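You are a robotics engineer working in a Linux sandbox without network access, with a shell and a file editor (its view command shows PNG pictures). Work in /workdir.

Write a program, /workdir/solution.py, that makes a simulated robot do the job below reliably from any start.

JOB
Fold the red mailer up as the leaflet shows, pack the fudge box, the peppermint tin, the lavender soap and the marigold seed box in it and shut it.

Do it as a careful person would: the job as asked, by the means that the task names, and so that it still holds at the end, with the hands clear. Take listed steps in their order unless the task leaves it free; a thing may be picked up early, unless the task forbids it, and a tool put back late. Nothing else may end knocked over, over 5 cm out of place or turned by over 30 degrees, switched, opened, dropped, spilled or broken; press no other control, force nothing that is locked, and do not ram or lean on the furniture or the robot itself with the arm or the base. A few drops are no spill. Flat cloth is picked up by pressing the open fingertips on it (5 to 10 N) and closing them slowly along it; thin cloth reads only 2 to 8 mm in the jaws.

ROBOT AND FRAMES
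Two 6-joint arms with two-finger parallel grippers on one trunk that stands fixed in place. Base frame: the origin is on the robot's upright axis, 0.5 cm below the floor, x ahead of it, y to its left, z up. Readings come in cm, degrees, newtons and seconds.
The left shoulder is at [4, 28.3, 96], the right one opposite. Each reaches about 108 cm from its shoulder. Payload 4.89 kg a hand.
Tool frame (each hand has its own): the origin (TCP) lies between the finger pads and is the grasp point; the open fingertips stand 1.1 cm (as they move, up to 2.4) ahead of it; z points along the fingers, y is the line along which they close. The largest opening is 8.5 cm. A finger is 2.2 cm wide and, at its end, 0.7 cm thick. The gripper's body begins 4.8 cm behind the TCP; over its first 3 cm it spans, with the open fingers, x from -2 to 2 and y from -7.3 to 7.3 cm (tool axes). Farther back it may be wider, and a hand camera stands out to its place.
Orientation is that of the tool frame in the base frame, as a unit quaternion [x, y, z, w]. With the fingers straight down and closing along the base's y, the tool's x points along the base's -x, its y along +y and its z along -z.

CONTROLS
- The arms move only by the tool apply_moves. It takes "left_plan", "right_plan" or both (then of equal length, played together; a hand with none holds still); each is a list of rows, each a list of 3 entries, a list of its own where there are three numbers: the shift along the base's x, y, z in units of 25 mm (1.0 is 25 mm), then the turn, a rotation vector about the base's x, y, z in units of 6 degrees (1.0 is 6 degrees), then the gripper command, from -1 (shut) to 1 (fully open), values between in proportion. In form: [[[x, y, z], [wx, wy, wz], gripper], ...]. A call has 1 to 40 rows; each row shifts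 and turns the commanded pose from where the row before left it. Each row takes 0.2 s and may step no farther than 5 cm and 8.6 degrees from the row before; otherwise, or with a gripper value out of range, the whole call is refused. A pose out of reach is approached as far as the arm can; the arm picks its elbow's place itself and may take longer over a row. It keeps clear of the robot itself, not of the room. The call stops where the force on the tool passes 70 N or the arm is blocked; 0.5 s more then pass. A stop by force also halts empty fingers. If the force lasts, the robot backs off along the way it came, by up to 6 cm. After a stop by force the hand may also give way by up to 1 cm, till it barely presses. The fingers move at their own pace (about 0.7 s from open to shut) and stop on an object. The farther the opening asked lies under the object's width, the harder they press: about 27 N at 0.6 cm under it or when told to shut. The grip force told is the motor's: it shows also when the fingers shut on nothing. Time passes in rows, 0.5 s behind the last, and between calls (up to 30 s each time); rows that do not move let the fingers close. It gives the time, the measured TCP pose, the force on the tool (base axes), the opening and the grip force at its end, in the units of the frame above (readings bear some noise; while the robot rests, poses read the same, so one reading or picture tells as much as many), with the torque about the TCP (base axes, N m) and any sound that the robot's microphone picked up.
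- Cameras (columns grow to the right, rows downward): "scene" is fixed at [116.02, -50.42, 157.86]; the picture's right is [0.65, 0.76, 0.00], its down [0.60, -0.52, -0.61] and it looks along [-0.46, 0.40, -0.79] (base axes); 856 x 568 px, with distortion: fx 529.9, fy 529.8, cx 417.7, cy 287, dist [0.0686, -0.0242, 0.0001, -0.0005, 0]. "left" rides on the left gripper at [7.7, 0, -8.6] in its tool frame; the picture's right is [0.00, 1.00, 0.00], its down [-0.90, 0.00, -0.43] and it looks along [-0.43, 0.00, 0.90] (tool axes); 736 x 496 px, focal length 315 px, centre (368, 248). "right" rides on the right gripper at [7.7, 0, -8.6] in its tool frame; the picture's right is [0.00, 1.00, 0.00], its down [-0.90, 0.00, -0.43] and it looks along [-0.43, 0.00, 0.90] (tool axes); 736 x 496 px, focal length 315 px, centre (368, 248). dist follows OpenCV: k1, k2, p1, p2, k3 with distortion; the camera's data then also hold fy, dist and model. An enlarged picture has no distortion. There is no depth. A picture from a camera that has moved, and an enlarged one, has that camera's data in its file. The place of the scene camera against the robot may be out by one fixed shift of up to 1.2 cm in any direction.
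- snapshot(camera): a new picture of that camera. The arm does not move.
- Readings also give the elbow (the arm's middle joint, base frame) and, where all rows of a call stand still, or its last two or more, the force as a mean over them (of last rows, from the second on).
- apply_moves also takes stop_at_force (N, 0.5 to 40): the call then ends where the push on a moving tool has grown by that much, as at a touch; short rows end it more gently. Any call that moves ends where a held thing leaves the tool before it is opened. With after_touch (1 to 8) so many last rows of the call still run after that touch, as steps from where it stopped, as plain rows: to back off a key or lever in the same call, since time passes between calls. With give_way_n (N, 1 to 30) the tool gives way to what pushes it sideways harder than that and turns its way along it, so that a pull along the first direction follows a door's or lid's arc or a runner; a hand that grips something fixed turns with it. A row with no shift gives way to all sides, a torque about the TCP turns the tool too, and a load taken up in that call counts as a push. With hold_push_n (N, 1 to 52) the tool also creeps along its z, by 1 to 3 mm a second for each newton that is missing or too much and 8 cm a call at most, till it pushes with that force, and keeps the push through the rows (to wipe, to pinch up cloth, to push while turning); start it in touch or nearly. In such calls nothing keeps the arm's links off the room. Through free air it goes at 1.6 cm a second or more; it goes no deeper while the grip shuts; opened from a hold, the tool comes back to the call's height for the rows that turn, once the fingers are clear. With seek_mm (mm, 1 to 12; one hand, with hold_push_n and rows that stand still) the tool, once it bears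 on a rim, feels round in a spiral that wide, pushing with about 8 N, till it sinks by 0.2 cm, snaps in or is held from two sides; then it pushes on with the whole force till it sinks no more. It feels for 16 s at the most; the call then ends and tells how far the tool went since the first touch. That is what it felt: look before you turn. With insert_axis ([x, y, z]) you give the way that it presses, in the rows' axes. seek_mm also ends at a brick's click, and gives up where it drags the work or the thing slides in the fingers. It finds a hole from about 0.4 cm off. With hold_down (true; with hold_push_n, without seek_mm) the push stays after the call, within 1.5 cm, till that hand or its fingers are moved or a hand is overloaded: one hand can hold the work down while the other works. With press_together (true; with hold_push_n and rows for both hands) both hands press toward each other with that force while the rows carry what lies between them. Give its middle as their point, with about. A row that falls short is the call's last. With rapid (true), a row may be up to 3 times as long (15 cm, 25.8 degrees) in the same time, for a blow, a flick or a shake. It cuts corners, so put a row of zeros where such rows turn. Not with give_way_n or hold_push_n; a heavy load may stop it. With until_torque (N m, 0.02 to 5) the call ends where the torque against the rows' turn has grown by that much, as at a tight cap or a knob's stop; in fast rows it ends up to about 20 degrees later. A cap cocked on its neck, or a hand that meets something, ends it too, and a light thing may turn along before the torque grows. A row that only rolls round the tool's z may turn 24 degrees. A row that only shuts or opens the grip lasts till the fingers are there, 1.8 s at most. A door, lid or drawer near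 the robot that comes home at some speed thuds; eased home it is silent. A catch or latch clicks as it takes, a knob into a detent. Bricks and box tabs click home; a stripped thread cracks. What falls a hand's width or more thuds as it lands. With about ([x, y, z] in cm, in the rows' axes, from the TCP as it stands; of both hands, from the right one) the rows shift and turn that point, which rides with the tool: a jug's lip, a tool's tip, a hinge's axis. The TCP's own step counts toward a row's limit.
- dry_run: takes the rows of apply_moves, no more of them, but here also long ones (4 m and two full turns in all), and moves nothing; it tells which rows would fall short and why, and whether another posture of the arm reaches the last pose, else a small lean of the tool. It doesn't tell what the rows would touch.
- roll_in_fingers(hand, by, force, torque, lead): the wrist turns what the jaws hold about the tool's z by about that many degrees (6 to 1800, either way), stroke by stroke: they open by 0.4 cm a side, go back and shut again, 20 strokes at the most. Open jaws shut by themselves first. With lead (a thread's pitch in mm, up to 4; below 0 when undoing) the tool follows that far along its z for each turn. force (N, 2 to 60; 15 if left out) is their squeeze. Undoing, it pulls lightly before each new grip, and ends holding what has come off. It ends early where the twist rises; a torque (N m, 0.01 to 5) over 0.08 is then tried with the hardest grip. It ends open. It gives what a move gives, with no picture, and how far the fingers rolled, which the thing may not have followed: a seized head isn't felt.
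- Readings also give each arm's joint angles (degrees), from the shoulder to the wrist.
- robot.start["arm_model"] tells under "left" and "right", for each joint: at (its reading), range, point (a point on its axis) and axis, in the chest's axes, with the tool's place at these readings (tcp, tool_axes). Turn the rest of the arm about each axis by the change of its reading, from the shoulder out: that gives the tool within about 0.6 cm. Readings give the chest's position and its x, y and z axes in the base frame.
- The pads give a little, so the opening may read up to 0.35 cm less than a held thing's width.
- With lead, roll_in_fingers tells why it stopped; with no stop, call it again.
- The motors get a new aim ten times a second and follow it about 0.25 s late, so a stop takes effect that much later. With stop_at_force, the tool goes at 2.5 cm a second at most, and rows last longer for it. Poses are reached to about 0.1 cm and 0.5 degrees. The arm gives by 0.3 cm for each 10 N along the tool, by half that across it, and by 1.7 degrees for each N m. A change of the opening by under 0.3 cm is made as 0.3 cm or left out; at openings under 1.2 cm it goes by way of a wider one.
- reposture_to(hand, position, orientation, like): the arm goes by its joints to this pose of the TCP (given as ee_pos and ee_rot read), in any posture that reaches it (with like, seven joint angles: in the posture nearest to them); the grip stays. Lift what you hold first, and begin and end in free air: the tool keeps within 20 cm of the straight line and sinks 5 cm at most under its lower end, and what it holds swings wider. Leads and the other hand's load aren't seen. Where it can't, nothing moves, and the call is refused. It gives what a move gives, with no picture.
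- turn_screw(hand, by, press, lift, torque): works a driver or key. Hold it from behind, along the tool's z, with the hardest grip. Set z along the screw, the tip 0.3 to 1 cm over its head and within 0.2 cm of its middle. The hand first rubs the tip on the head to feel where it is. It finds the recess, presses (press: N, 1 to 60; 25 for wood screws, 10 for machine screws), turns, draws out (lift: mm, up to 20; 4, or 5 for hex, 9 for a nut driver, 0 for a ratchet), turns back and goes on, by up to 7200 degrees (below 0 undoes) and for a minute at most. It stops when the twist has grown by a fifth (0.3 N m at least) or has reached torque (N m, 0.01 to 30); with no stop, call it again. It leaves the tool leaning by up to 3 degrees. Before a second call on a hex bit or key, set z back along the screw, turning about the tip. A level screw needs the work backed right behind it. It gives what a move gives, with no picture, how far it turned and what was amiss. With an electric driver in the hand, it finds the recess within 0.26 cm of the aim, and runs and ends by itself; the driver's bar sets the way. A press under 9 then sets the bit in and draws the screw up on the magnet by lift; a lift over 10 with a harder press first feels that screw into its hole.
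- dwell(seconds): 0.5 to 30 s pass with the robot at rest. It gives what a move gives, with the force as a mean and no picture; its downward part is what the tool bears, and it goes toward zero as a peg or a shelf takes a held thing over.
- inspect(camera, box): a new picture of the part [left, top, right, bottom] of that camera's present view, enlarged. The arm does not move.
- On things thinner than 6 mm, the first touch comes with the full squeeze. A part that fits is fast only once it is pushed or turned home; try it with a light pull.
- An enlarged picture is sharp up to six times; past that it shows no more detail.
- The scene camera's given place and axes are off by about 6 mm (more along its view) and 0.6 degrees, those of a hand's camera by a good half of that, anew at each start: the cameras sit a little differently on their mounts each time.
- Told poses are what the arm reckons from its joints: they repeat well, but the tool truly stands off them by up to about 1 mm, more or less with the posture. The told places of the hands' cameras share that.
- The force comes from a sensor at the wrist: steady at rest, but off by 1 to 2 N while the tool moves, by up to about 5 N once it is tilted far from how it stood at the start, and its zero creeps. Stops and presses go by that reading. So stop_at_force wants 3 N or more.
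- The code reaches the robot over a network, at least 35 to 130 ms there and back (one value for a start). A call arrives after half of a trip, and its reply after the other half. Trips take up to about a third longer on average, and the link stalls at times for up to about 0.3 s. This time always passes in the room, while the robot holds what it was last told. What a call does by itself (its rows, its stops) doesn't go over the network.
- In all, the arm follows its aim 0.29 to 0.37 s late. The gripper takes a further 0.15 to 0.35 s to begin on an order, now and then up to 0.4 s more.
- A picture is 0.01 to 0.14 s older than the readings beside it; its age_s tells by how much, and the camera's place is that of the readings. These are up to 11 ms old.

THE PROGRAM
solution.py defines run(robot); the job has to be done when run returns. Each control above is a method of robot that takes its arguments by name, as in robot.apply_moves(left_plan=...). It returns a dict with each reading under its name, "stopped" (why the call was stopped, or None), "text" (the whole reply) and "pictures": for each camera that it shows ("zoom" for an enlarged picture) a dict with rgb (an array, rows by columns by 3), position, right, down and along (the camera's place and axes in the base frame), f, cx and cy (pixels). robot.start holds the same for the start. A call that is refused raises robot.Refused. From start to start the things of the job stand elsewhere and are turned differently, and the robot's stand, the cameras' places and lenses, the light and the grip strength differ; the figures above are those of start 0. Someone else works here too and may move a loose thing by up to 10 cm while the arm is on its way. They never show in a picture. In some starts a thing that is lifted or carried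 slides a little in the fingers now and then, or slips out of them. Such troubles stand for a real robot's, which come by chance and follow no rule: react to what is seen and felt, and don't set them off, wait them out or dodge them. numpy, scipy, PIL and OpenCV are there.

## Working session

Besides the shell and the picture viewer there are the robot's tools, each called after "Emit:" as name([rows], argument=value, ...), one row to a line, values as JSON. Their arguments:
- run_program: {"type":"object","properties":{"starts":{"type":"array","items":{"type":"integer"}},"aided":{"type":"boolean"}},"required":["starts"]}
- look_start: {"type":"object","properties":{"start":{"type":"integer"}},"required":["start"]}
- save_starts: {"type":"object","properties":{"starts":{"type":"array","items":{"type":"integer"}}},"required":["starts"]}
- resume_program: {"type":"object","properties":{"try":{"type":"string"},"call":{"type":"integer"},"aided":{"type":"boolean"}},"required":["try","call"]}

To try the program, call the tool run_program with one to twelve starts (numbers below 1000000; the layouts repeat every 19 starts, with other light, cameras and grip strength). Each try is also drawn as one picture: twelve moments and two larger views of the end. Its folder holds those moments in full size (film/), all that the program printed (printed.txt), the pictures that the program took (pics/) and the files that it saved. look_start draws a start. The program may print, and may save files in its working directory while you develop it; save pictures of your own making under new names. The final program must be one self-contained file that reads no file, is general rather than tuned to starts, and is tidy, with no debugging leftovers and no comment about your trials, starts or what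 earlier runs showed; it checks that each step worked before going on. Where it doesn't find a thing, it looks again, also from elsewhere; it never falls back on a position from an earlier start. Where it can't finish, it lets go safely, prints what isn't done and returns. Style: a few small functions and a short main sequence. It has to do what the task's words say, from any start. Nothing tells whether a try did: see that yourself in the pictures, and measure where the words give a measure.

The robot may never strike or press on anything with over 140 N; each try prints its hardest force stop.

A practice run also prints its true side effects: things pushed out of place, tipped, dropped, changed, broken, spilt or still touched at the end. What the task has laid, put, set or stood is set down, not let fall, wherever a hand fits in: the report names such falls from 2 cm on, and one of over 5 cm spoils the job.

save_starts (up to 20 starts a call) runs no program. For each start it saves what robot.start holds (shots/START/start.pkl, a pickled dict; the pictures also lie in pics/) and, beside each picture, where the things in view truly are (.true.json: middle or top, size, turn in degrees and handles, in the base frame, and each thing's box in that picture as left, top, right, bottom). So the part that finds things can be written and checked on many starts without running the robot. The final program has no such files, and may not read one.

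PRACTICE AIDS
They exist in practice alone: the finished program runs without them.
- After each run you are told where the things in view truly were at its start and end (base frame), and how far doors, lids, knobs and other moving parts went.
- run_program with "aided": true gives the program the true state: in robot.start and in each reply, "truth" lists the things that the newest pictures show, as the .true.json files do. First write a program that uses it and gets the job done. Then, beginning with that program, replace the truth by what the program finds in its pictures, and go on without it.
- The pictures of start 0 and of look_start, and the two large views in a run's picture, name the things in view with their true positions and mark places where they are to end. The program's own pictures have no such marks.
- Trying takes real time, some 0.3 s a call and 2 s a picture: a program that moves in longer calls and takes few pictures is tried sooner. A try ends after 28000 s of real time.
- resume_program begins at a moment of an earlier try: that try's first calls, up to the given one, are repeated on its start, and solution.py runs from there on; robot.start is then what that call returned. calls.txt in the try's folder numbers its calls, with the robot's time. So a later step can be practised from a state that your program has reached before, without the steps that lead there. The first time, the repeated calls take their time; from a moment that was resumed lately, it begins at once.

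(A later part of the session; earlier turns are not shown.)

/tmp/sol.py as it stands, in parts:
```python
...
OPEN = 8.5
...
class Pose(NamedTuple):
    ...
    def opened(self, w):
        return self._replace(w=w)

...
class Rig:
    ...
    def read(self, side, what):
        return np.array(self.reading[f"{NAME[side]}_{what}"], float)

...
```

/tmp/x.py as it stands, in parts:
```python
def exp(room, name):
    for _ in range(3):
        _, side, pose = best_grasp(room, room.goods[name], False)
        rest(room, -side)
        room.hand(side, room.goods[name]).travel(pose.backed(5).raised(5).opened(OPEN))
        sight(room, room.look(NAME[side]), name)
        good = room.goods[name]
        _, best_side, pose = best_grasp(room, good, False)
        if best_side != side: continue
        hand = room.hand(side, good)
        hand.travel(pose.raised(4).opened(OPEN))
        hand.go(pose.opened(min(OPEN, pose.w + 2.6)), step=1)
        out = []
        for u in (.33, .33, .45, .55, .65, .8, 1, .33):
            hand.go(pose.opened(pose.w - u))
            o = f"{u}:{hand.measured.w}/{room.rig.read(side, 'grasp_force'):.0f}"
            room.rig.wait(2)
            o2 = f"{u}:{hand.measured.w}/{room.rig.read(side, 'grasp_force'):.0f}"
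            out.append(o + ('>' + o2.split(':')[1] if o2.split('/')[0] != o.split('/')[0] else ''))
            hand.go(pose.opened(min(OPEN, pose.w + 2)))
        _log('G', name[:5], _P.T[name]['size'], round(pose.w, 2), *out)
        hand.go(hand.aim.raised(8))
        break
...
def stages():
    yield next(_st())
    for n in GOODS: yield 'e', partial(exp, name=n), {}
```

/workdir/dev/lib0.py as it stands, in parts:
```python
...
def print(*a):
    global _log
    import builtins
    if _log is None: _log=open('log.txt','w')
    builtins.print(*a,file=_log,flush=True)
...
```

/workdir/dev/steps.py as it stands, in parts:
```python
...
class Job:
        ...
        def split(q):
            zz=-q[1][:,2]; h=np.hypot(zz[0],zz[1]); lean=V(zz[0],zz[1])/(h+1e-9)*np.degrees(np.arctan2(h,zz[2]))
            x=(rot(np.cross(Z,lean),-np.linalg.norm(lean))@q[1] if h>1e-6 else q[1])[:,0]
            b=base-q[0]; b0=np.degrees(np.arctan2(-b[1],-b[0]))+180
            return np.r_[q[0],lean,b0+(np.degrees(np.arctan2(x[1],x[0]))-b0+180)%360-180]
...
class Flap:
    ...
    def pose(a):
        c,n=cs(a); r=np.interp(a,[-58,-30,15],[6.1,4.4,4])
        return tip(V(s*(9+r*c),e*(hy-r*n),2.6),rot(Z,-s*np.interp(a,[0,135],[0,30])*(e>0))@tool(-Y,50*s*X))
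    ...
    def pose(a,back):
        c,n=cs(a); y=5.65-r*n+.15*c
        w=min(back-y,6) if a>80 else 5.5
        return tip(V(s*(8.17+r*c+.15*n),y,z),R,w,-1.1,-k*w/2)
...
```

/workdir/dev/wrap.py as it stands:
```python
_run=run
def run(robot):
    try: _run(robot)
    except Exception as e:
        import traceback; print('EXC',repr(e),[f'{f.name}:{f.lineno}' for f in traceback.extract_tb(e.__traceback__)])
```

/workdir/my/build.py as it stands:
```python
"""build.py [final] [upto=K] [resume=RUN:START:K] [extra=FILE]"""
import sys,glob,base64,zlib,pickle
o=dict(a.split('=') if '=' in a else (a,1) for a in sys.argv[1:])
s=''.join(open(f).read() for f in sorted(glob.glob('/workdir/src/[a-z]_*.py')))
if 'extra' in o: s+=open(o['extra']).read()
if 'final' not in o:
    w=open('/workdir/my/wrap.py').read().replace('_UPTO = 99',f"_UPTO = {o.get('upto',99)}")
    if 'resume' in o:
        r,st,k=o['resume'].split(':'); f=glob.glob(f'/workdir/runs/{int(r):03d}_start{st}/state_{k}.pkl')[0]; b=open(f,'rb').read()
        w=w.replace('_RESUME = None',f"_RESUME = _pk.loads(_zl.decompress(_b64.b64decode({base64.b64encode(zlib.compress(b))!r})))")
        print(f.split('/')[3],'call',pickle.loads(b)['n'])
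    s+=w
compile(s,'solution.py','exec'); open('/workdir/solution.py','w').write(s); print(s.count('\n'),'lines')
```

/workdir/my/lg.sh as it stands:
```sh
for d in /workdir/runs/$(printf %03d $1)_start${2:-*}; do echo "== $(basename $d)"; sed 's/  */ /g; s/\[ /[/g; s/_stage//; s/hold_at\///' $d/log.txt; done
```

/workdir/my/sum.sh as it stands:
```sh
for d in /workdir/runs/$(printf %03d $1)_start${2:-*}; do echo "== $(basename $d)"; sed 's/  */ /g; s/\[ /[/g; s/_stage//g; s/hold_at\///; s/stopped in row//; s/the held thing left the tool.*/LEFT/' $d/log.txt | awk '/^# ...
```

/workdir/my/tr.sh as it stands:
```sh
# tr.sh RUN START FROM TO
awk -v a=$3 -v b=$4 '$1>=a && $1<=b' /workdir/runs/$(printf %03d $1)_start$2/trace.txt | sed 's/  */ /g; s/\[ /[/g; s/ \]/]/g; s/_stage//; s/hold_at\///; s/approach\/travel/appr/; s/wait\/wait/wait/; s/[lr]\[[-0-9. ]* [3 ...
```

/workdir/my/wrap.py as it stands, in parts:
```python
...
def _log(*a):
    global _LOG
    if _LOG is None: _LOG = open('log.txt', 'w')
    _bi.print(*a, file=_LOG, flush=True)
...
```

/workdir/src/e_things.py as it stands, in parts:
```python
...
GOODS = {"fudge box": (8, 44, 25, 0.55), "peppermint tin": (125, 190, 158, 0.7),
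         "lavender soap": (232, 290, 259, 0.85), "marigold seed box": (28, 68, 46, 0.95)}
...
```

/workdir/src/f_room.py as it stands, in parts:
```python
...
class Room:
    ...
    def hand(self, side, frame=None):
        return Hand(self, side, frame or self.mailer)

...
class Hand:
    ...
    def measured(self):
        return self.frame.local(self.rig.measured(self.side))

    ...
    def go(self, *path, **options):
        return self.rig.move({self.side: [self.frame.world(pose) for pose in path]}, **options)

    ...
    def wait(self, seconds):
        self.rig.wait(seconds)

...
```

```bash
cd /workdir; sh my/sum.sh 39
```

```text
== 039_start1
#16  MOVED 611 shut/lid/close_lid/see fudge box [0.4 0.5 0. ]
#16  MOVED 611 shut/lid/close_lid/see peppermint tin [0.4 0.4 0. ]
#16  MOVED 611 shut/lid/close_lid/see lavender soap [0.6 0.6 0. ]
#16  MOVED 611 shut/lid/close_lid/see marigold seed box [0.6 0.5 0. ]
#16 END 626 t=1090 bw=91 fw=89 lbe=90 lfe=90 liw=87 llw=88 low=90 lwt=94 l=91 rbe=90 rfe=90 riw=88 rlw=89 row=90 rwt=91 tf=88
== 039_start2
#3  TROUBLE 206 the mailer does not stay in its place ['ear', 'fold_ear', 'approach']
#3 the left ears call 217 t=367
#7  TROUBLE 392 the mailer does not stay in its place ['roll', 'right_back', 'approach']
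#7 locking the right side call 400 t=685
#7  TROUBLE 433 the mailer is not where it was expected ['roll', 'roll_side', 'approach', 'g', 'locate']
#7 locking the right side call 441 t=746
#7  TROUBLE 456 the mailer does not stay in its place ['roll', 'hold_at', 'pinch', 'approach']
#7 locking the right side call 460 t=772
#7  TROUBLE 484 the mailer is not where it was expected ['roll', 'right_back', 'approach', 'g', 'locate']
#7 PRINT Stopped because the mailer is not where it was expected. 
#7 END 492 t=818 bw=86 fw=90 lbe=82 lfe=91 low=40 rbe=83 rfe=91 row=44 rwt=3
== 039_start3
#14  MOVED 537 lies_inside/look/see fudge box [-0.1 0.4 -0.3]
#16 END 612 t=1074 bw=91 fw=89 lbe=90 lfe=90 liw=86 llw=89 low=90 lwt=94 l=92 rbe=90 rfe=90 riw=87 rlw=89 row=90 rwt=92 tf=88
== 039_start4
#16 END 652 t=1147 bw=91 fw=89 lbe=90 lfe=90 liw=87 llw=89 low=90 lwt=93 l=92 rbe=90 rfe=90 riw=87 rlw=89 row=90 rwt=93 tf=88
== 039_start5
#2  STOP 115 back/crease_back/press  4 (left hand): the force on the tool passed i
#2  TROUBLE 115 an arm was held up:  4 (left hand): the force on the tool passed its limit at 70 N (the readings are from after the stop); the commanded pose is now the measured one ['back', 'crease_back', 'pre
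#2 the back wall call 126 t=235
#2  STOP 142 back/crease_back/press  4 (left hand): the force on the tool passed i
#2  TROUBLE 142 an arm was held up:  4 (left hand): the force on the tool passed its limit at 70 N (the readings are from after the stop); the commanded pose is now the measured one ['back', 'crease_back', 'pre
#2 the back wall call 153 t=282
#2  STOP 169 back/crease_back/press  4 (left hand): the force on the tool passed i
#2  TROUBLE 169 an arm was held up:  4 (left hand): the force on the tool passed its limit at 70 N (the readings are from after the stop); the commanded pose is now the measured one ['back', 'crease_back', 'pre
#2 the back wall call 180 t=328
#2  STOP 196 back/crease_back/press  4 (left hand): the force on the tool passed i
#2  TROUBLE 196 an arm was held up:  4 (left hand): the force on the tool passed its limit at 70 N (the readings are from after the stop); the commanded pose is now the measured one ['back', 'crease_back', 'pre
#2 PRINT Stopped because an arm was held up:  4 (left hand): the force on the tool passed its limit at 70 N (the readings are from after the stop); the commanded pose is now the measured one. 
#2 END 204 t=375 fw=88 lfe=-32 rfe=-32
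== 039_start55
#7  TROUBLE 313 the side's inner half caught on something ['roll', 'roll_side']
#7 locking the right side call 321 t=558
#15  601 pack/move_aside/pick_up/squeeze heard: crack
#16  MOVED 643 shut/lid/see fudge box [-1.8 0. -0.3]
#16  MOVED 643 shut/lid/see peppermint tin [-2. 0.1 0. ]
#16  MOVED 643 shut/lid/see lavender soap [-2. -0.1 -0.3]
#16  MOVED 643 shut/lid/see marigold seed box [-1.9 -0.1 0. ]
#16 END 676 t=1207 bw=91 fw=89 lbe=90 lfe=90 liw=86 llw=88 low=90 lwt=94 l=92 rbe=90 rfe=90 riw=87 rlw=89 row=90 rwt=92 tf=88
== 039_start6
#2  TROUBLE 155 an arm was held up: out of reach ['back', 'fold_back', 'bear', 'go', 'move']
#2  MOVED 158 let_go/see peppermint tin [-0.4 -0.5 0. ]
#2 the back wall call 169 t=286
#8  TROUBLE 443 the jaws read 1.27 cm on 3 layers of card ['roll', 'roll_side', 'expect']
#8 locking the left side call 451 t=768
#16  MOVED 706 shut/lid/close_lid/see lavender soap [0.3 0.3 -0.3]
#16 END 721 t=1283 bw=91 fw=89 lbe=90 lfe=90 liw=87 llw=89 low=90 lwt=92 l=91 rbe=90 rfe=90 riw=88 rlw=89 row=90 rwt=91 tf=88
== 039_start9
#7  TROUBLE 349 the side's inner half caught on something ['roll', 'roll_side']
#7 locking the right side call 357 t=630
#7  TROUBLE 382 the side's inner half caught on something ['roll', 'roll_side']
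#7 locking the right side call 390 t=688
#7  TROUBLE 415 the side's inner half caught on something ['roll', 'roll_side']
#7 locking the right side call 423 t=746
#7  TROUBLE 448 the side's inner half caught on something ['roll', 'roll_side']
#7 PRINT Stopped because the side's inner half caught on something. 
#7 END 456 t=804 bw=91 fw=89 lbe=87 lfe=91 low=43 rbe=87 rfe=91 row=51 rwt=54
```

```bash
cd /workdir && echo 5:; sh my/tr.sh 39 5 100 116 | cut -c1-170; echo 9:; sh my/tr.sh 39 9 340 351 | cut -c1-170;  sh my/tr.sh 39 9 381 383 | cut -c1-170; echo 55:; sh my/tr.sh 39 55 311 314 | cut -c1-170; sh my/tr.sh 39 55 344 350 | cut -c1-170; sh my/tr.sh 39 55 596 604 | cut -c1-170; sh my/lg.sh 39 55 | grep "sight.*marig"; echo 6:; sh my/tr.sh 39 6 146 158 | cut -c1-170; sh my/tr.sh 39 6 440 444 | cut -c1-170;  sh my/tr.sh 39 6 464 470 | cut -c1-170
```

```text
5:
100 pinch/appr l[-4.6 -6.1 11.7] F[0 1 0] w6.0 e[1 1 1] -0 
101 appr/wait l[-4.6 -6. 11.8] F[0 1 0] w6.0 e[1 1 1] -0 
105 back/pinch l[-4.5 -5.9 5.8] F[0 0 1] w6.0 e[0 1 1] -0 
106 back/pinch l[-4.6 -5.9 5.8] F[0 1 2] w0.28 g74 e[0 0 1] -0 fw=88
107 back/hold_at l[-19.7 14.6 5.8] F[0 0 0] w0.28 g74 e[-134 106 1] -84 
108 back/hold_at l[-4.5 -5.8 5.8] F[-2 -2 16] w0.28 g73 e[1 0 1] -0 
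109 press/appr l[-4.4 -5.8 5.7] F[-4 -2 17] w0.28 g73 r[4.8 10.7 6.8] F[1 0 -1] w5.04 e[2 0 1] -0 
110 appr/wait l[-4.4 -5.8 5.7] F[4 0 10] w0.28 g73 r[4.8 10.7 6.8] F[1 0 -1] w5.04 e[2 0 1] -0 
114 crease_back/press l[-4.7 -5.8 5.7] F[2 1 11] w0.28 g74 r[4.9 10.9 3.8] F[1 0 0] w5.04 e[0 1 1] -0 
115 crease_back/press l[-4.8 -5.8 5.7] F[-4 -2 4] w0.28 g74 r[4.9 10.8 2.7] F[1 -1 1] w5.04 e[0 0 1] -0 
116 let_go l[-4.7 -5.8 5.8] F[0 0 1] w0.28 g74 r[4.9 10.8 2.6] F[0 0 0] w7.04 e[0 1 1] -0 
9:
340 roll/right_back l[-4. -5.7 5.9] F[-2 -2 11] w0.28 g38 r[8.3 5.3 17.5] F[-1 3 0] w0.0 g33 e[8 -1 3] -0 tilt2 bw=91 fw=92 l=3
341 right_back/wait l[-4. -5.7 5.9] F[-2 -2 11] w0.28 g38 r[8.3 5.3 17.6] F[-1 3 0] w0.0 g32 e[8 -1 3] -0 tilt2 
342 roll/right_back l[-4. -5.7 5.9] F[-3 -2 11] w0.28 g38 r[16.9 10. 21.5] F[-1 2 1] w0.0 g32 e[8 -1 1] -0 fw=90 l=1
343 roll_side/appr l[-3.9 -5.7 5.9] F[-1 -1 10] w0.28 g38 r[25.5 -0.3 10.4] F[0 2 1] w4.28 e[8 -1 1] -0 
344 appr/wait l[-3.9 -5.7 5.9] F[-2 -1 10] w0.28 g37 r[25.5 -0.3 10.4] F[-1 1 1] w4.28 e[8 -1 1] -0 
348 roll/roll_side l[-5.1 -5.8 5.9] F[-1 -1 10] w0.28 g38 r[13.2 -0.3 12.8] F[0 1 1] w4.25 e[-4 -2 1] -1 rbe=89 riw=3 row=84 rwt=4
349 roll/roll_side l[-5.2 -5.8 5.9] F[-1 1 0] w0.28 g38 r[8.6 -0.1 8.1] F[-1 2 2] w3.41 g1 e[-5 -2 1] -1 riw=9 row=87 rwt=95
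350 let_go l[-5.2 -5.8 5.9] F[-1 0 -1] w0.28 g38 r[8.6 -0.1 8.1] F[0 1 2] w5.39 e[-5 -2 1] -1 riw=6 row=90 rwt=86
351 let_go l[-5.1 -5.8 5.9] F[-1 0 -1] w0.28 g38 r[9.6 -0.2 13.9] F[0 1 0] w5.39 e[-5 -2 1] -1 rbe=87 riw=1 rwt=48
381 roll/roll_side l[-4.9 -5.7 5.9] F[-1 -2 12] w0.28 g38 r[13.2 -0.3 8.8] F[0 2 1] w4.28 e[-2 -1 1] -0 row=76
382 roll/roll_side l[-4.9 -5.7 5.9] F[-2 0 1] w0.31 g38 r[8.6 -0.2 8.1] F[0 1 2] w3.41 e[-3 -1 1] -0 riw=8 row=87 rwt=96
383 let_go l[-4.9 -5.7 5.9] F[-2 0 1] w0.28 g38 r[8.7 -0.2 8.1] F[0 1 2] w5.39 e[-3 -1 1] -0 row=90 rwt=86
55:
312 roll/roll_side l[-4.4 -5.8 5.8] F[0 1 12] w0.3 g80 r[13.3 -0.3 12.7] F[-1 0 -1] w4.29 e[4 -2 0] -1 lbe=84 rbe=89 riw=4 row=87 rwt=4
313 roll/roll_side l[-4.5 -5.8 5.8] F[-1 1 1] w0.3 g81 r[8.7 -0.3 8.8] F[-1 -1 1] w3.4 e[2 -1 0] -1 riw=7 row=90 rwt=77
314 let_go l[-4.5 -5.8 5.8] F[-2 0 0] w0.3 g81 r[8.8 -0.3 8.8] F[-1 0 0] w5.4 e[3 -2 0] -1 rwt=72
345 roll/roll_side l[-4.6 -5.8 5.9] F[-3 0 14] w0.3 g81 r[13.2 -0.3 8.8] F[-1 0 -1] w4.37 e[3 -2 0] -1 rbe=89 row=81
346 roll/roll_side l[-4.5 -5.8 5.8] F[-2 1 7] w0.3 g81 r[8.1 -0.3 3.9] F[0 0 2] w3.4 g1 e[3 -2 0] -1 bw=88 riw=54 row=90 rwt=99
347 roll/roll_side l[-4.6 -5.8 5.8] F[-7 0 8] w0.3 g81 r[9.2 -0.2 3.9] F[3 0 1] w0.93 g66 e[3 -2 0] -1 rfe=90 riw=111 rwt=69
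348 roll/roll_side l[-4.5 -5.8 5.8] F[0 1 6] w0.3 g80 r[9.1 -0.3 3.8] F[0 -1 0] w2.96 e[4 -2 0] -1 riw=101 rwt=78
349 roll/roll_side l[-4.5 -5.8 5.8] F[-5 0 12] w0.3 g81 r[9.1 -0.3 11.3] F[-1 0 0] w2.96 e[4 -2 0] -1 
350 seat_tabs/appr l[-4.5 -5.8 5.8] F[0 0 13] w0.3 g80 r[11.3 0.1 10.1] F[-4 -2 -1] w1.37 e[3 -2 0] -1 
596 travel/wait r[29.9 29.2 11.3] F[-1 -2 -1] w8.47 e[0 -2 0] 0 
598 pick_up/travel r[31.2 32.9 6.7] F[-1 -1 0] w8.47 e[0 -2 0] 0 
599 travel/wait r[31.2 32.9 6.7] F[-1 -1 0] w8.47 e[0 -2 0] 0 
600 move_aside/pick_up r[31.2 32.8 2.6] F[-1 -1 0] w8.47 e[0 -2 0] 0 
601 pick_up/squeeze r[31.2 32.8 2.6] F[-1 -1 2] w5.74 g5 e[0 -2 0] 0 
602 squeeze/wait r[31.2 32.8 2.6] F[-1 -1 2] w5.74 g5 e[0 -2 0] 0 
603 move_aside/pick_up r[31.2 32.9 4.] F[-1 -2 -1] w5.74 g5 e[0 -2 0] 0 
604 set_down/travel r[21.9 21.7 4.1] F[2 -2 2] w5.74 g5 e[0 -2 0] 0 
 sight p6 marig True [105. -10.5] 275 e[-0. 2.] 0 ds[-0.1 -0.2 0.1] tilt0
 sight p163 marig True [105.3 -10.4] 95 e[-1. 1.] 0 ds[-0.1 -0.3 0. ] tilt0
 sight p164 marig True [89.9 -11.1] 19 e[0. -1.] 1 ds[-1. -0.1 0.2] tilt1
6:
146 get_under/appr l[-3.6 31.6 6.9] F[0 0 0] w1.27 r[17.2 0.1 1.9] F[-2 -3 24] w7.81 g11 e[0 2 0] 0 
147 appr/wait l[-3.6 31.6 6.9] F[0 0 0] w1.27 r[17.2 0.1 1.9] F[-2 -3 25] w7.81 g11 e[0 2 0] 0 
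151 fold_back/get_under l[-3.4 23.3 17.3] F[0 1 0] w1.27 r[17.1 0.1 1.9] F[-1 -3 24] w7.81 g11 e[0 0 0] 0 l=2
152 back/fold_back l[-3.4 0.3 21.9] F[0 1 0] w1.27 r[17.1 0. 1.9] F[-1 -3 24] w7.81 g11 e[0 0 0] 0 bw=103 l=9 tf=2
153 back/fold_back l[-3.3 3.6 6.6] F[0 -6 18] w1.33 r[17.1 0.2 1.9] F[0 1 23] w7.81 g10 e[1 9 0] -2 bw=138 lbe=-2 l=2 rbe=-2
154 fold_back/bear l[-3.2 3.2 6.3] F[-4 6 43] w1.36 g4 r[17.2 0.1 1.9] F[1 0 23] w7.81 g11 e[2 7 0] -2 bw=141 lbe=-4
155 fold_back/bear l[-3.3 2.9 5.9] F[-6 4 55] w1.4 g4 r[17.2 0.1 1.9] F[2 -1 22] w7.81 g10 e[2 7 0] -2 bw=145 lbe=-7 rbe=-7
156 let_go l[-3.3 2.8 5.7] F[-6 -1 52] w1.4 g4 r[17.3 0.1 2.1] F[1 -2 -2] w8.53 e[2 7 0] -2 bw=148 lbe=-21 rbe=-21
157 let_go l[-3.3 2.7 5.6] F[-5 -2 49] w1.4 g3 r[19.6 -0.2 6.3] F[1 -1 -2] w8.53 e[2 7 0] -2 lbe=-25 rbe=-25
158 let_go l[-3.4 2.3 3.] F[0 0 0] w3.41 r[19.6 -0.1 6.2] F[1 -1 -1] w8.53 e[-19 -135 0] 25 bw=86 lbe=-7 rbe=-7
441 roll/roll_side l[-13.2 -0.4 12.7] F[-1 0 0] w4.31 r[8.2 -5.9 5.8] F[0 3 12] w0.96 g40 e[0 -10 0] -10 liw=4 low=87 lwt=4
442 roll/roll_side l[-8.1 -0.4 3.8] F[1 0 1] w3.44 g1 r[8.1 -5.9 5.8] F[-2 -1 11] w0.96 g41 e[-1 -9 0] -10 lbe=90 liw=59 low=89 lwt=98
443 roll/roll_side l[-9. -0.4 3.9] F[-2 -2 0] w1.27 g36 r[8.3 -5.9 5.8] F[1 1 14] w0.96 g41 e[0 -10 0] -9 lfe=90 liw=107 lwt=73
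444 let_go l[-9. -0.4 3.9] F[-2 -3 0] w1.12 g31 r[8.3 -5.9 5.7] F[2 3 0] w2.91 e[1 -5 0] -6 
466 roll/roll_side l[-13.2 -0.2 8.8] F[0 0 -1] w4.31 r[8.9 -3.7 5.8] F[0 2 11] w0.96 g40 e[-1 0 0] -0 liw=101
467 roll/roll_side l[-8.1 -0.2 3.9] F[0 0 0] w3.41 r[8.9 -3.7 5.8] F[-1 -2 14] w0.96 g41 e[-1 0 0] -0 
468 roll/roll_side l[-9. -0.2 3.9] F[-2 -1 0] w0.96 g41 r[8.9 -3.7 5.8] F[0 0 13] w0.96 g40 e[0 0 0] -0 lwt=79
469 roll/roll_side l[-9. -0.2 3.9] F[0 0 -1] w3.01 r[8.9 -3.7 5.8] F[-1 -1 10] w0.96 g41 e[-1 0 0] -0 
470 roll/roll_side l[-8.9 -0.2 11.4] F[0 0 -1] w3.01 r[8.9 -3.7 5.8] F[-1 -2 14] w0.96 g41 e[-1 0 0] -0 
```

```bash
cd /workdir && sh my/tr.sh 39 9 322 340 | cut -c1-150;  echo; sh my/tr.sh 39 5 133 142 | cut -c1-150; echo;  sh my/lg.sh 39 2 | sed -n '/^#3/,/TROUBLE/p' | head -22 | cut -c1-120; echo; sh my/tr.sh 39 6 425 437 | cut -c1-150
```

```text
325 pinch/appr l[-5.9 -5.6 11.8] F[-1 0 0] w6.04 e[1 -2 1] -1 lbe=86 low=44
326 appr/wait l[-5.9 -5.6 11.8] F[-1 0 0] w6.04 e[1 -2 1] -1 
330 roll/pinch l[-4.7 -5.6 6.] F[-1 0 0] w6.04 e[0 0 1] -0 
331 roll/pinch l[-4.7 -5.7 5.9] F[-1 0 0] w0.28 g38 e[0 0 1] -0 
332 roll/hold_at l[-5.9 -7. 6.] F[0 0 -1] w0.28 g38 e[-7 -17 1] -5 
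333 roll/hold_at l[-4.7 -5.6 5.9] F[-2 -2 11] w0.28 g38 e[0 1 1] 0 
334 right_back/appr l[-4.7 -5.6 5.9] F[-2 -2 11] w0.28 g38 r[18.9 0. 16.6] F[-1 2 1] w0.0 g32 e[0 1 1] 0 
335 appr/wait l[-4.7 -5.6 5.9] F[-2 -2 11] w0.28 g38 r[18.9 0. 16.7] F[-1 2 1] w0.0 g33 e[0 1 1] 0 
339 roll/right_back l[-4. -5.7 5.9] F[0 -2 11] w0.28 g37 r[8.3 15.5 16.6] F[-1 2 0] w0.0 g33 e[8 -1 1] -0 
340 roll/right_back l[-4. -5.7 5.9] F[-2 -2 11] w0.28 g38 r[8.3 5.3 17.5] F[-1 3 0] w0.0 g33 e[8 -1 3] -0 tilt2 bw=91 fw=92 l=3

133 back/pinch l[-4.5 -5.9 5.9] F[0 0 1] w0.28 g73 e[0 0 1] 0 
134 back/hold_at l[-4.4 -5.8 5.8] F[0 0 1] w0.28 g73 e[0 0 1] 0 
135 back/hold_at l[-4.4 -5.8 5.9] F[2 -3 14] w0.28 g74 e[0 1 1] 0 
136 press/appr l[-4.3 -5.8 5.8] F[4 -1 13] w0.28 g73 r[4.9 10.8 6.8] F[1 0 0] w5.04 e[1 0 1] 0 
137 appr/wait l[-4.3 -5.8 5.8] F[5 0 13] w0.28 g74 r[4.9 10.8 6.8] F[1 0 0] w5.04 e[1 0 1] 0 
141 crease_back/press l[-4.4 -5.9 5.8] F[5 0 13] w0.28 g74 r[4.9 10.8 3.9] F[1 0 1] w5.04 e[0 0 1] 0 
142 crease_back/press l[-4.5 -5.9 5.9] F[-2 0 0] w0.28 g74 r[4.9 10.8 2.7] F[2 0 2] w5.04 e[0 0 1] 0 

#3 the left ears call 173 t=299
 place 2 [64.9 -14.2] -46
 loc 178 p60 pinch 0.2 n204 e[3 1 -1] 0 
 loc 187 p63 fold_ear 0.2 n114 e[2 2 0] 0 bw=90 fw=90 lbe=-35
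 loc 196 p66 fold_ear 13.3 n25 e[-60 -45 -1] -30 bw=80 lbe=81
 loc 201 p69 fold_ear 14.8 n19 e[66 -17 -1] -7 rbe=-32
 loc 206 p72 fold_ear 14.8 n21 e[-60 -55 -1] -27 
 TROUBLE 206 the mailer does not stay in its place ['ear', 'fold_ear', 'approach']
#3 the left ears call 217 t=367
 place 2 [65. -14.2] -46
 loc 222 p78 pinch 0.1 n259 e[2 1 -1] 0 
 loc 231 p81 fold_ear 0.2 n144 e[3 1 -1] 1 
 loc 240 p84 fold_ear 0.1 n134 e[3 1 -1] 1 
 loc 253 p87 measure 0.2 n370 e[2 -1 -1] 1 lfe=92 rbe=-28
 meas 253 p87 back ear:84 front ear:84 back:81 front:90 | 
#4 the right ears call 253 t=434
 place 4 [61.3 -6.3] -65
 sight p88 fudge True [43. 11.] 129 e[1. 1.] 0 ds[-0.3 -0. -0.2] tilt0
 loc 273 p91 pinch 0.1 n233 e[1 -1 -1] 1 
 loc 282 p94 fold_ear 0.2 n164 e[0 -1 -1] -0 
 loc 291 p97 fold_ear 0.1 n158 e[0 0 -1] -0 bw=78 rbe=83
 loc 304 p100 measure 0.1 n444 e[1 0 -1] -0 rfe=92

427 roll/pinch r[8.9 -3.7 5.8] F[0 0 -1] w3.47 e[-1 -1 0] -0 
428 roll/pinch r[8.9 -3.7 5.8] F[0 1 -1] w0.96 g40 e[0 -2 0] 1 
429 roll/hold_at r[8.7 -3.5 5.8] F[0 0 0] w0.96 g41 e[-3 -1 0] 1 
430 roll/hold_at r[8.9 -3.5 5.8] F[-1 1 13] w0.96 g40 e[-1 0 0] 0 
431 roll_side/appr l[-25.5 -0.3 10.3] F[0 0 -1] w4.31 r[8.9 -3.5 5.8] F[-1 -1 11] w0.96 g41 e[-1 0 0] 0 
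432 appr/wait l[-25.5 -0.3 10.3] F[0 0 -1] w4.31 r[8.9 -3.5 5.8] F[-1 2 12] w0.96 g41 e[-1 0 0] 0 
436 roll_side/appr l[-25.5 -0.3 10.4] F[0 0 -1] w4.31 r[8.5 -4.9 5.8] F[0 2 12] w0.96 g41 e[-2 -6 0] -5 
437 appr/wait l[-25.5 -0.3 10.4] F[0 0 -1] w4.31 r[8.5 -4.9 5.8] F[0 2 12] w0.96 g41 e[-2 -6 0] -5 
```

```bash
cd /workdir && python3 - <<'EOF'
s=open('/tmp/x.py').read()
a=s.index("        for u in"); b=s.index("        _log('G'")
s=s[:a]+'''        W = _P.T[name]['size'][1 if pose.w < 5.2 else 0]
        for u in np.arange(-.06, .33, .03):
            hand.go(pose.opened(W + .5), pose.opened(W - u))
            o = f"{u:.2f}:{hand.measured.w}/{room.rig.read(side, 'grasp_force'):.1f}"; f = hand.grip
            room.rig.wait(1)
            out.append(o + (f">{hand.measured.w}/{hand.grip:.1f}" if abs(hand.grip - f) > 1.5 else ''))
        hand.go(pose.opened(min(OPEN, pose.w + 2)))
'''+s[b:]
s=s.replace("for n in GOODS:","for n in ('peppermint tin','fudge box','marigold seed box'):")
open('/tmp/x2.py','w').write(s)
EOF
python3 my/build.py extra=/tmp/x2.py
```

```text
1877 lines
```

Emit:
run_program(starts=[9,55], aided=true)

```text
start 9: the program ran to its end; ended at 238 s after 133 calls; force stops 0; side effects: gift fudge broken; picture: runs/040_start9/film.png
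truly, at the start (base frame, cm): red mailer middle [70.5, -40.2, 74.7], turned -123.0 degrees; fudge box middle [79.7, 3.7, 75.6], turned 54.0 degrees; red mailer inside top [70.8, -40.4, 74.8], turned -123.0 degrees; peppermint tin middle [75.8, -5.4, 75.5], turned -6.0 degrees; lavender soap middle [73.3, -66.4, 75.5], turned -54.0 degrees; marigold seed box middle [71.6, -81.5, 75.4], turned -171.0 degrees; red mailer right inner wall middle [59.8, -56.4, 74.7], turned to 0.0 degrees (shut 90.0, open 0.0); red mailer right wall top middle [61.7, -53.6, 74.7], turned to 0.0 degrees (shut 90.0, open 0.0); red mailer right front ear middle [56.9, -45.1, 74.7], turned to -0.0 degrees (shut 90.0, open 0.0); red mailer right outer wall middle [63.6, -50.7, 74.7], turned to -0.0 degrees (shut 90.0, open 0.0); red mailer right back ear middle [71.4, -54.6, 74.7], turned to 0.0 degrees (shut 90.0, open 0.0); red mailer left front ear middle [69.5, -25.9, 74.7], turned to -0.0 degrees (shut 90.0, open 0.0); red mailer front wall middle [63.1, -35.4, 74.7], turned to 0.0 degrees (shut 90.0, open 0.0)
truly, at the end (base frame, cm): red mailer middle [70.5, -40.2, 74.7], turned -123.0 degrees; fudge box middle [79.6, 3.9, 75.6], turned 54.0 degrees; red mailer inside top [70.8, -40.4, 74.8], turned -123.0 degrees; peppermint tin middle [75.8, -5.4, 75.5], turned -10.0 degrees; lavender soap middle [73.3, -66.4, 75.5], turned -54.0 degrees; marigold seed box middle [71.6, -81.4, 75.4], turned -170.0 degrees; red mailer right front ear middle [56.9, -45.1, 74.7], turned to -0.0 degrees (shut 90.0, open 0.0); red mailer right outer wall middle [63.6, -50.7, 74.7], turned to -0.0 degrees (shut 90.0, open 0.0); red mailer right wall top middle [61.7, -53.6, 74.7], turned to 0.0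 degrees (shut 90.0, open 0.0); red mailer front wall middle [63.1, -35.4, 74.7], turned to 0.0 degrees (shut 90.0, open 0.0); red mailer right inner wall middle [59.8, -56.4, 74.7], turned to 0.0 degrees (shut 90.0, open 0.0)
truly, parts that move: red mailer right inner wall turns from 90 (shut) to 0 (open) degrees: 0 at the start, 0 to 0 on the way, 0 at the end; red mailer right wall top turns from 90 (shut) to 0 (open) degrees: 0 at the start, 0 to 0 on the way, 0 at the end; red mailer right front ear turns from 90 (shut) to 0 (open) degrees: -0 at the start, -0 to -0 on the way, -0 at the end; red mailer right outer wall turns from 90 (shut) to 0 (open) degrees: -0 at the start, -0 to -0 on the way, -0 at the end; red mailer right back ear turns from 90 (shut) to 0 (open) degrees: 0 at the start, 0 to 0 on the way, 0 at the end; red mailer left front ear turns from 90 (shut) to 0 (open) degrees: -0 at the start, -0 to -0 on the way, -0 at the end; red mailer front wall turns from 90 (shut) to 0 (open) degrees: 0 at the start, 0 to 0 on the way, 0 at the end; red mailer back wall turns from 90 (shut) to 0 (open) degrees: -0 at the start, -0 to -0 on the way, -0 at the end

start 55: the program ran to its end; ended at 241 s after 132 calls; force stops 0; side effects: gift seeds broken; picture: runs/040_start55/film.png
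truly, at the start (base frame, cm): red mailer middle [54.5, 0.7, 73.8], turned -109.0 degrees; fudge box middle [34.1, -12.2, 74.6], turned 161.0 degrees; red mailer inside top [54.8, 0.6, 74.0], turned -109.0 degrees; peppermint tin middle [37.5, 14.6, 74.5], turned 40.0 degrees; lavender soap middle [94.4, 14.3, 74.7], turned -48.0 degrees; marigold seed box middle [105.2, -10.5, 74.5], turned 95.0 degrees; mailer leaflet middle [72.0, 36.1, 86.9], turned -4.0 degrees; red mailer left inner wall middle [60.8, 19.0, 73.8], turned to 0.0 degrees (shut 90.0, open 0.0); red mailer left wall top middle [59.7, 15.8, 73.8], turned to 0.0 degrees (shut 90.0, open 0.0); red mailer right inner wall middle [48.1, -17.7, 73.8], turned to -0.0 degrees (shut 90.0, open 0.0); red mailer left outer wall middle [58.6, 12.5, 73.8], turned to -0.0 degrees (shut 90.0, open 0.0); red mailer left front ear middle [50.0, 14.4, 73.8], turned to -0.0 degrees (shut 90.0, open 0.0); red mailer right back ear middle [58.9, -13.0, 73.8], turned to 0.0 degrees (shut 90.0, open 0.0); red mailer right wall top middle [49.2, -14.4, 73.8], turned to -0.0 degrees (shut 90.0, open 0.0); red mailer right lid wing middle [67.5, -15.0, 73.8], turned to 0.0 degrees (shut 90.0, open 0.0); red mailer right outer wall middle [50.4, -11.1, 73.8], turned to -0.0 degrees (shut 90.0, open 0.0)
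truly, at the end (base frame, cm): red mailer middle [54.5, 0.7, 73.8], turned -109.0 degrees; fudge box middle [34.0, -12.4, 74.6], turned 160.0 degrees; red mailer inside top [54.9, 0.5, 74.0], turned -109.0 degrees; peppermint tin middle [37.2, 14.8, 74.5], turned 39.0 degrees; lavender soap middle [94.4, 14.3, 74.7], turned -48.0 degrees; marigold seed box middle [105.3, -10.3, 74.5], turned 94.0 degrees; mailer leaflet middle [72.0, 36.1, 86.9], turned -4.0 degrees
truly, parts that move: red mailer left inner wall turns from 90 (shut) to 0 (open) degrees: 0 at the start, 0 to 0 on the way, -0 at the end; red mailer left wall top turns from 90 (shut) to 0 (open) degrees: 0 at the start, 0 to 0 on the way, -0 at the end; red mailer right inner wall turns from 90 (shut) to 0 (open) degrees: -0 at the start, -0 to -0 on the way, -0 at the end; red mailer left outer wall turns from 90 (shut) to 0 (open) degrees: -0 at the start, -0 to -0 on the way, 0 at the end; red mailer left front ear turns from 90 (shut) to 0 (open) degrees: -0 at the start, -0 to -0 on the way, 0 at the end; red mailer right back ear turns from 90 (shut) to 0 (open) degrees: 0 at the start, 0 to 0 on the way, 0 at the end; red mailer right wall top turns from 90 (shut) to 0 (open) degrees: -0 at the start, -0 to -0 on the way, -0 at the end; red mailer right lid wing turns from 90 (shut) to 0 (open) degrees: 0 at the start, 0 to 0 on the way, 0 at the end
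```

```bash
cd /workdir && sh my/lg.sh 40 | grep -E "==|^G|heard|EXC|TROU"; python3 - <<'EOF'
import glob,re,collections,numpy as np
D=collections.defaultdict(list)
for f in glob.glob('/workdir/runs/039*/log.txt'):
    for l in open(f):
        if l[0]=='#': k=int(l[1:].split()[0])
        m=re.match(r'  loc \d+ p\d+ (\S+) \S+ n(\d+) e\[\s*(\S+)\s+(\S+)\s+\S+\s*\] (\S+)',l)
        if m: D[k,m[1].replace('hold_at/','')].append([abs(float(x)) for x in m.groups()[1:]])
for k in sorted(D):
    a=np.array(D[k]); print(k,len(a),'nmin',a[:,0].min(),'max',a[:,1:].max(0),'p80',np.percentile(a[:,1:],80,axis=0).round())
EOF
```

```text
== 040_start55
G peppe [6.5, 4.2, 1.7] 4.06 -0.06:4.33/0.0 -0.03:4.22/0.4 0.00:4.22/0.1 0.03:4.22/0.0 0.06:4.22/0.7 0.09:4.22/6.1 0.12:4.22/7.3 0.15:4.22/21.2 0.18:4.22/13.3 0.21:4.22/23.1 0.24:4.22/21.8 0.27:4.22/17.9 0.30:4.22/18.9 0.33:4.22/17.8
G fudge [6.7, 4.0, 1.8] 3.86 -0.06:4.03/0.2 -0.03:4.03/0.1 0.00:4.07/0.0 0.03:3.96/0.8 0.06:4.0/0.5 0.09:3.96/1.1 0.12:3.89/2.7 0.15:3.89/2.3 0.18:3.66/4.2 0.21:3.81/1.0 0.24:3.81/0.6 0.27:3.77/2.0 0.30:3.74/2.3 0.33:3.74/2.1
 100 exp heard: crack
G marig [6.0, 4.0, 1.7] 5.9 -0.06:6.1/0.1 -0.03:6.07/0.0 0.00:6.03/0.0 0.03:5.96/0.1 0.06:5.92/0.1 0.09:5.92/0.1 0.12:5.92/0.0 0.15:5.88/0.1 0.18:5.88/0.5 0.21:5.77/0.2 0.24:5.81/0.2 0.27:5.81/0.0 0.30:5.77/0.0 0.33:5.7/0.0
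== 040_start9
G peppe [6.7, 4.3, 1.9] 3.89 -0.06:4.4/0.0 -0.03:4.31/0.0 0.00:4.31/0.1 0.03:4.31/0.1 0.06:4.28/1.5 0.09:4.28/3.5 0.12:4.28/4.2 0.15:4.28/20.7 0.18:4.28/19.5 0.21:4.28/19.4 0.24:4.28/16.2 0.27:4.28/16.6 0.30:4.28/20.7 0.33:4.28/16.3
 87 exp heard: crack
G fudge [7.1, 4.2, 2.1] 4.19 -0.06:4.25/0.7 -0.03:4.25/0.0 0.00:4.25/0.0 0.03:4.19/0.9 0.06:4.19/0.9 0.09:4.15/1.4 0.12:4.12/3.2 0.15:4.12/2.2 0.18:4.12/3.8 0.21:4.12/3.7 0.24:4.12/4.6 0.27:3.97/3.0 0.30:3.91/0.0 0.33:3.91/0.1
G marig [5.8, 3.9, 1.7] 3.73 -0.06:4.0/0.1 -0.03:3.91/0.0 0.00:3.91/0.0 0.03:3.84/0.2 0.06:3.88/0.1 0.09:3.84/1.9 0.12:3.84/1.6 0.15:3.81/2.4 0.18:3.81/3.5 0.21:3.81/3.3 0.24:3.81/3.9 0.27:3.81/4.0 0.30:3.75/7.0 0.33:3.75/7.2
(0, 'feel_table') 8 nmin 566.0 max [3. 2. 1.] p80 [2. 2. 0.]
(1, 'calibrate') 8 nmin 261.0 max [4. 3. 1.] p80 [3. 1. 0.]
(1, 'fold_front/get_under/pry') 8 nmin 337.0 max [1. 2. 1.] p80 [1. 1. 1.]
(1, 'measure') 8 nmin 728.0 max [2. 1. 1.] p80 [1. 1. 1.]
(1, 'press') 8 nmin 553.0 max [1. 1. 0.] p80 [1. 1. 0.]
(1, 'push_blank') 5 nmin 219.0 max [4. 3. 1.] p80 [3. 2. 0.]
(1, 'push_blank/push_along') 15 nmin 166.0 max [7. 3. 1.] p80 [4. 3. 0.]
(2, 'crease_back/measure') 7 nmin 66.0 max [4. 5. 1.] p80 [3. 1. 1.]
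(2, 'crease_back/press') 11 nmin 281.0 max [1. 1. 1.] p80 [1. 1. 0.]
(2, 'fold_back/get_under') 8 nmin 145.0 max [2. 1. 1.] p80 [1. 1. 1.]
(2, 'measure') 18 nmin 209.0 max [2. 2. 1.] p80 [1. 1. 0.]
(2, 'pinch') 12 nmin 213.0 max [2. 1. 1.] p80 [1. 1. 0.]
(2, 'press') 8 nmin 102.0 max [1. 1. 1.] p80 [1. 0. 1.]
(3, 'fold_ear') 18 nmin 19.0 max [66. 55. 30.] p80 [3. 2. 1.]
(3, 'measure') 8 nmin 310.0 max [2. 2. 1.] p80 [2. 1. 1.]
(3, 'pinch') 8 nmin 204.0 max [3. 1. 0.] p80 [2. 1. 0.]
(4, 'fold_ear') 14 nmin 158.0 max [3. 1. 1.] p80 [2. 1. 0.]
(4, 'measure') 7 nmin 398.0 max [3. 2. 0.] p80 [1. 1. 0.]
(4, 'pinch') 7 nmin 233.0 max [3. 1. 1.] p80 [2. 1. 1.]
(5, 'measure') 7 nmin 277.0 max [2. 2. 1.] p80 [2. 2. 0.]
(5, 'pinch') 7 nmin 294.0 max [3. 1. 1.] p80 [2. 1. 0.]
(5, 'raise_side/get_under/pry') 7 nmin 141.0 max [2. 1. 1.] p80 [2. 1. 1.]
(6, 'measure') 7 nmin 107.0 max [7. 2. 1.] p80 [3. 2. 1.]
(6, 'pinch') 7 nmin 243.0 max [2. 3. 1.] p80 [2. 2. 1.]
(6, 'raise_side/get_under/pry') 7 nmin 118.0 max [3. 2. 1.] p80 [2. 2. 1.]
(7, 'pinch') 17 nmin 33.0 max [16.  4.  1.] p80 [3. 3. 1.]
(7, 'right_back') 17 nmin 17.0 max [60. 10.  2.] p80 [27.  6.  1.]
(7, 'roll_side') 10 nmin 69.0 max [4. 2. 1.] p80 [4. 2. 1.]
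(7, 'seat_tabs') 5 nmin 104.0 max [3. 3. 1.] p80 [2. 2. 1.]
(8, 'pinch') 6 nmin 205.0 max [1. 2. 1.] p80 [1. 2. 1.]
(8, 'roll_side') 7 nmin 36.0 max [ 2.  9. 10.] p80 [1. 5. 4.]
(8, 'seat_tabs') 5 nmin 115.0 max [2. 4. 2.] p80 [1. 2. 1.]
(9, 'fold_wing') 5 nmin 167.0 max [2. 1. 1.] p80 [1. 1. 1.]
(9, 'measure') 5 nmin 386.0 max [2. 2. 1.] p80 [1. 2. 0.]
(9, 'pinch') 5 nmin 327.0 max [2. 2. 1.] p80 [1. 2. 0.]
(10, 'fold_wing') 5 nmin 126.0 max [2. 1. 1.] p80 [0. 1. 1.]
(10, 'measure') 5 nmin 380.0 max [1. 2. 0.] p80 [1. 2. 0.]
(10, 'pinch') 5 nmin 292.0 max [2. 3. 1.] p80 [1. 2. 1.]
(11, 'fold_tuck') 5 nmin 234.0 max [2. 2. 0.] p80 [1. 2. 0.]
(11, 'measure') 5 nmin 379.0 max [2. 2. 1.] p80 [2. 2. 0.]
(11, 'pinch') 1 nmin 364.0 max [2. 1. 0.] p80 [2. 1. 0.]
(11, 'press') 5 nmin 305.0 max [1. 2. 1.] p80 [1. 2. 1.]
(12, 'pack') 5 nmin 250.0 max [1. 2. 1.] p80 [1. 1. 0.]
(13, 'pack') 5 nmin 251.0 max [2. 2. 0.] p80 [1. 2. 0.]
(14, 'pack') 5 nmin 267.0 max [1. 2. 1.] p80 [0. 2. 1.]
(15, 'pack') 5 nmin 271.0 max [1. 2. 0.] p80 [1. 1. 0.]
(16, 'lid_stage/close_lid') 5 nmin 194.0 max [1. 2. 1.] p80 [1. 1. 1.]
(16, 'lid_stage/pinch') 1 nmin 369.0 max [1. 2. 0.] p80 [1. 2. 0.]
(16, 'lid_stage/press') 5 nmin 300.0 max [1. 2. 1.] p80 [1. 2. 1.]
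(16, 'measure') 5 nmin 427.0 max [2. 2. 1.] p80 [1. 1. 0.]
```

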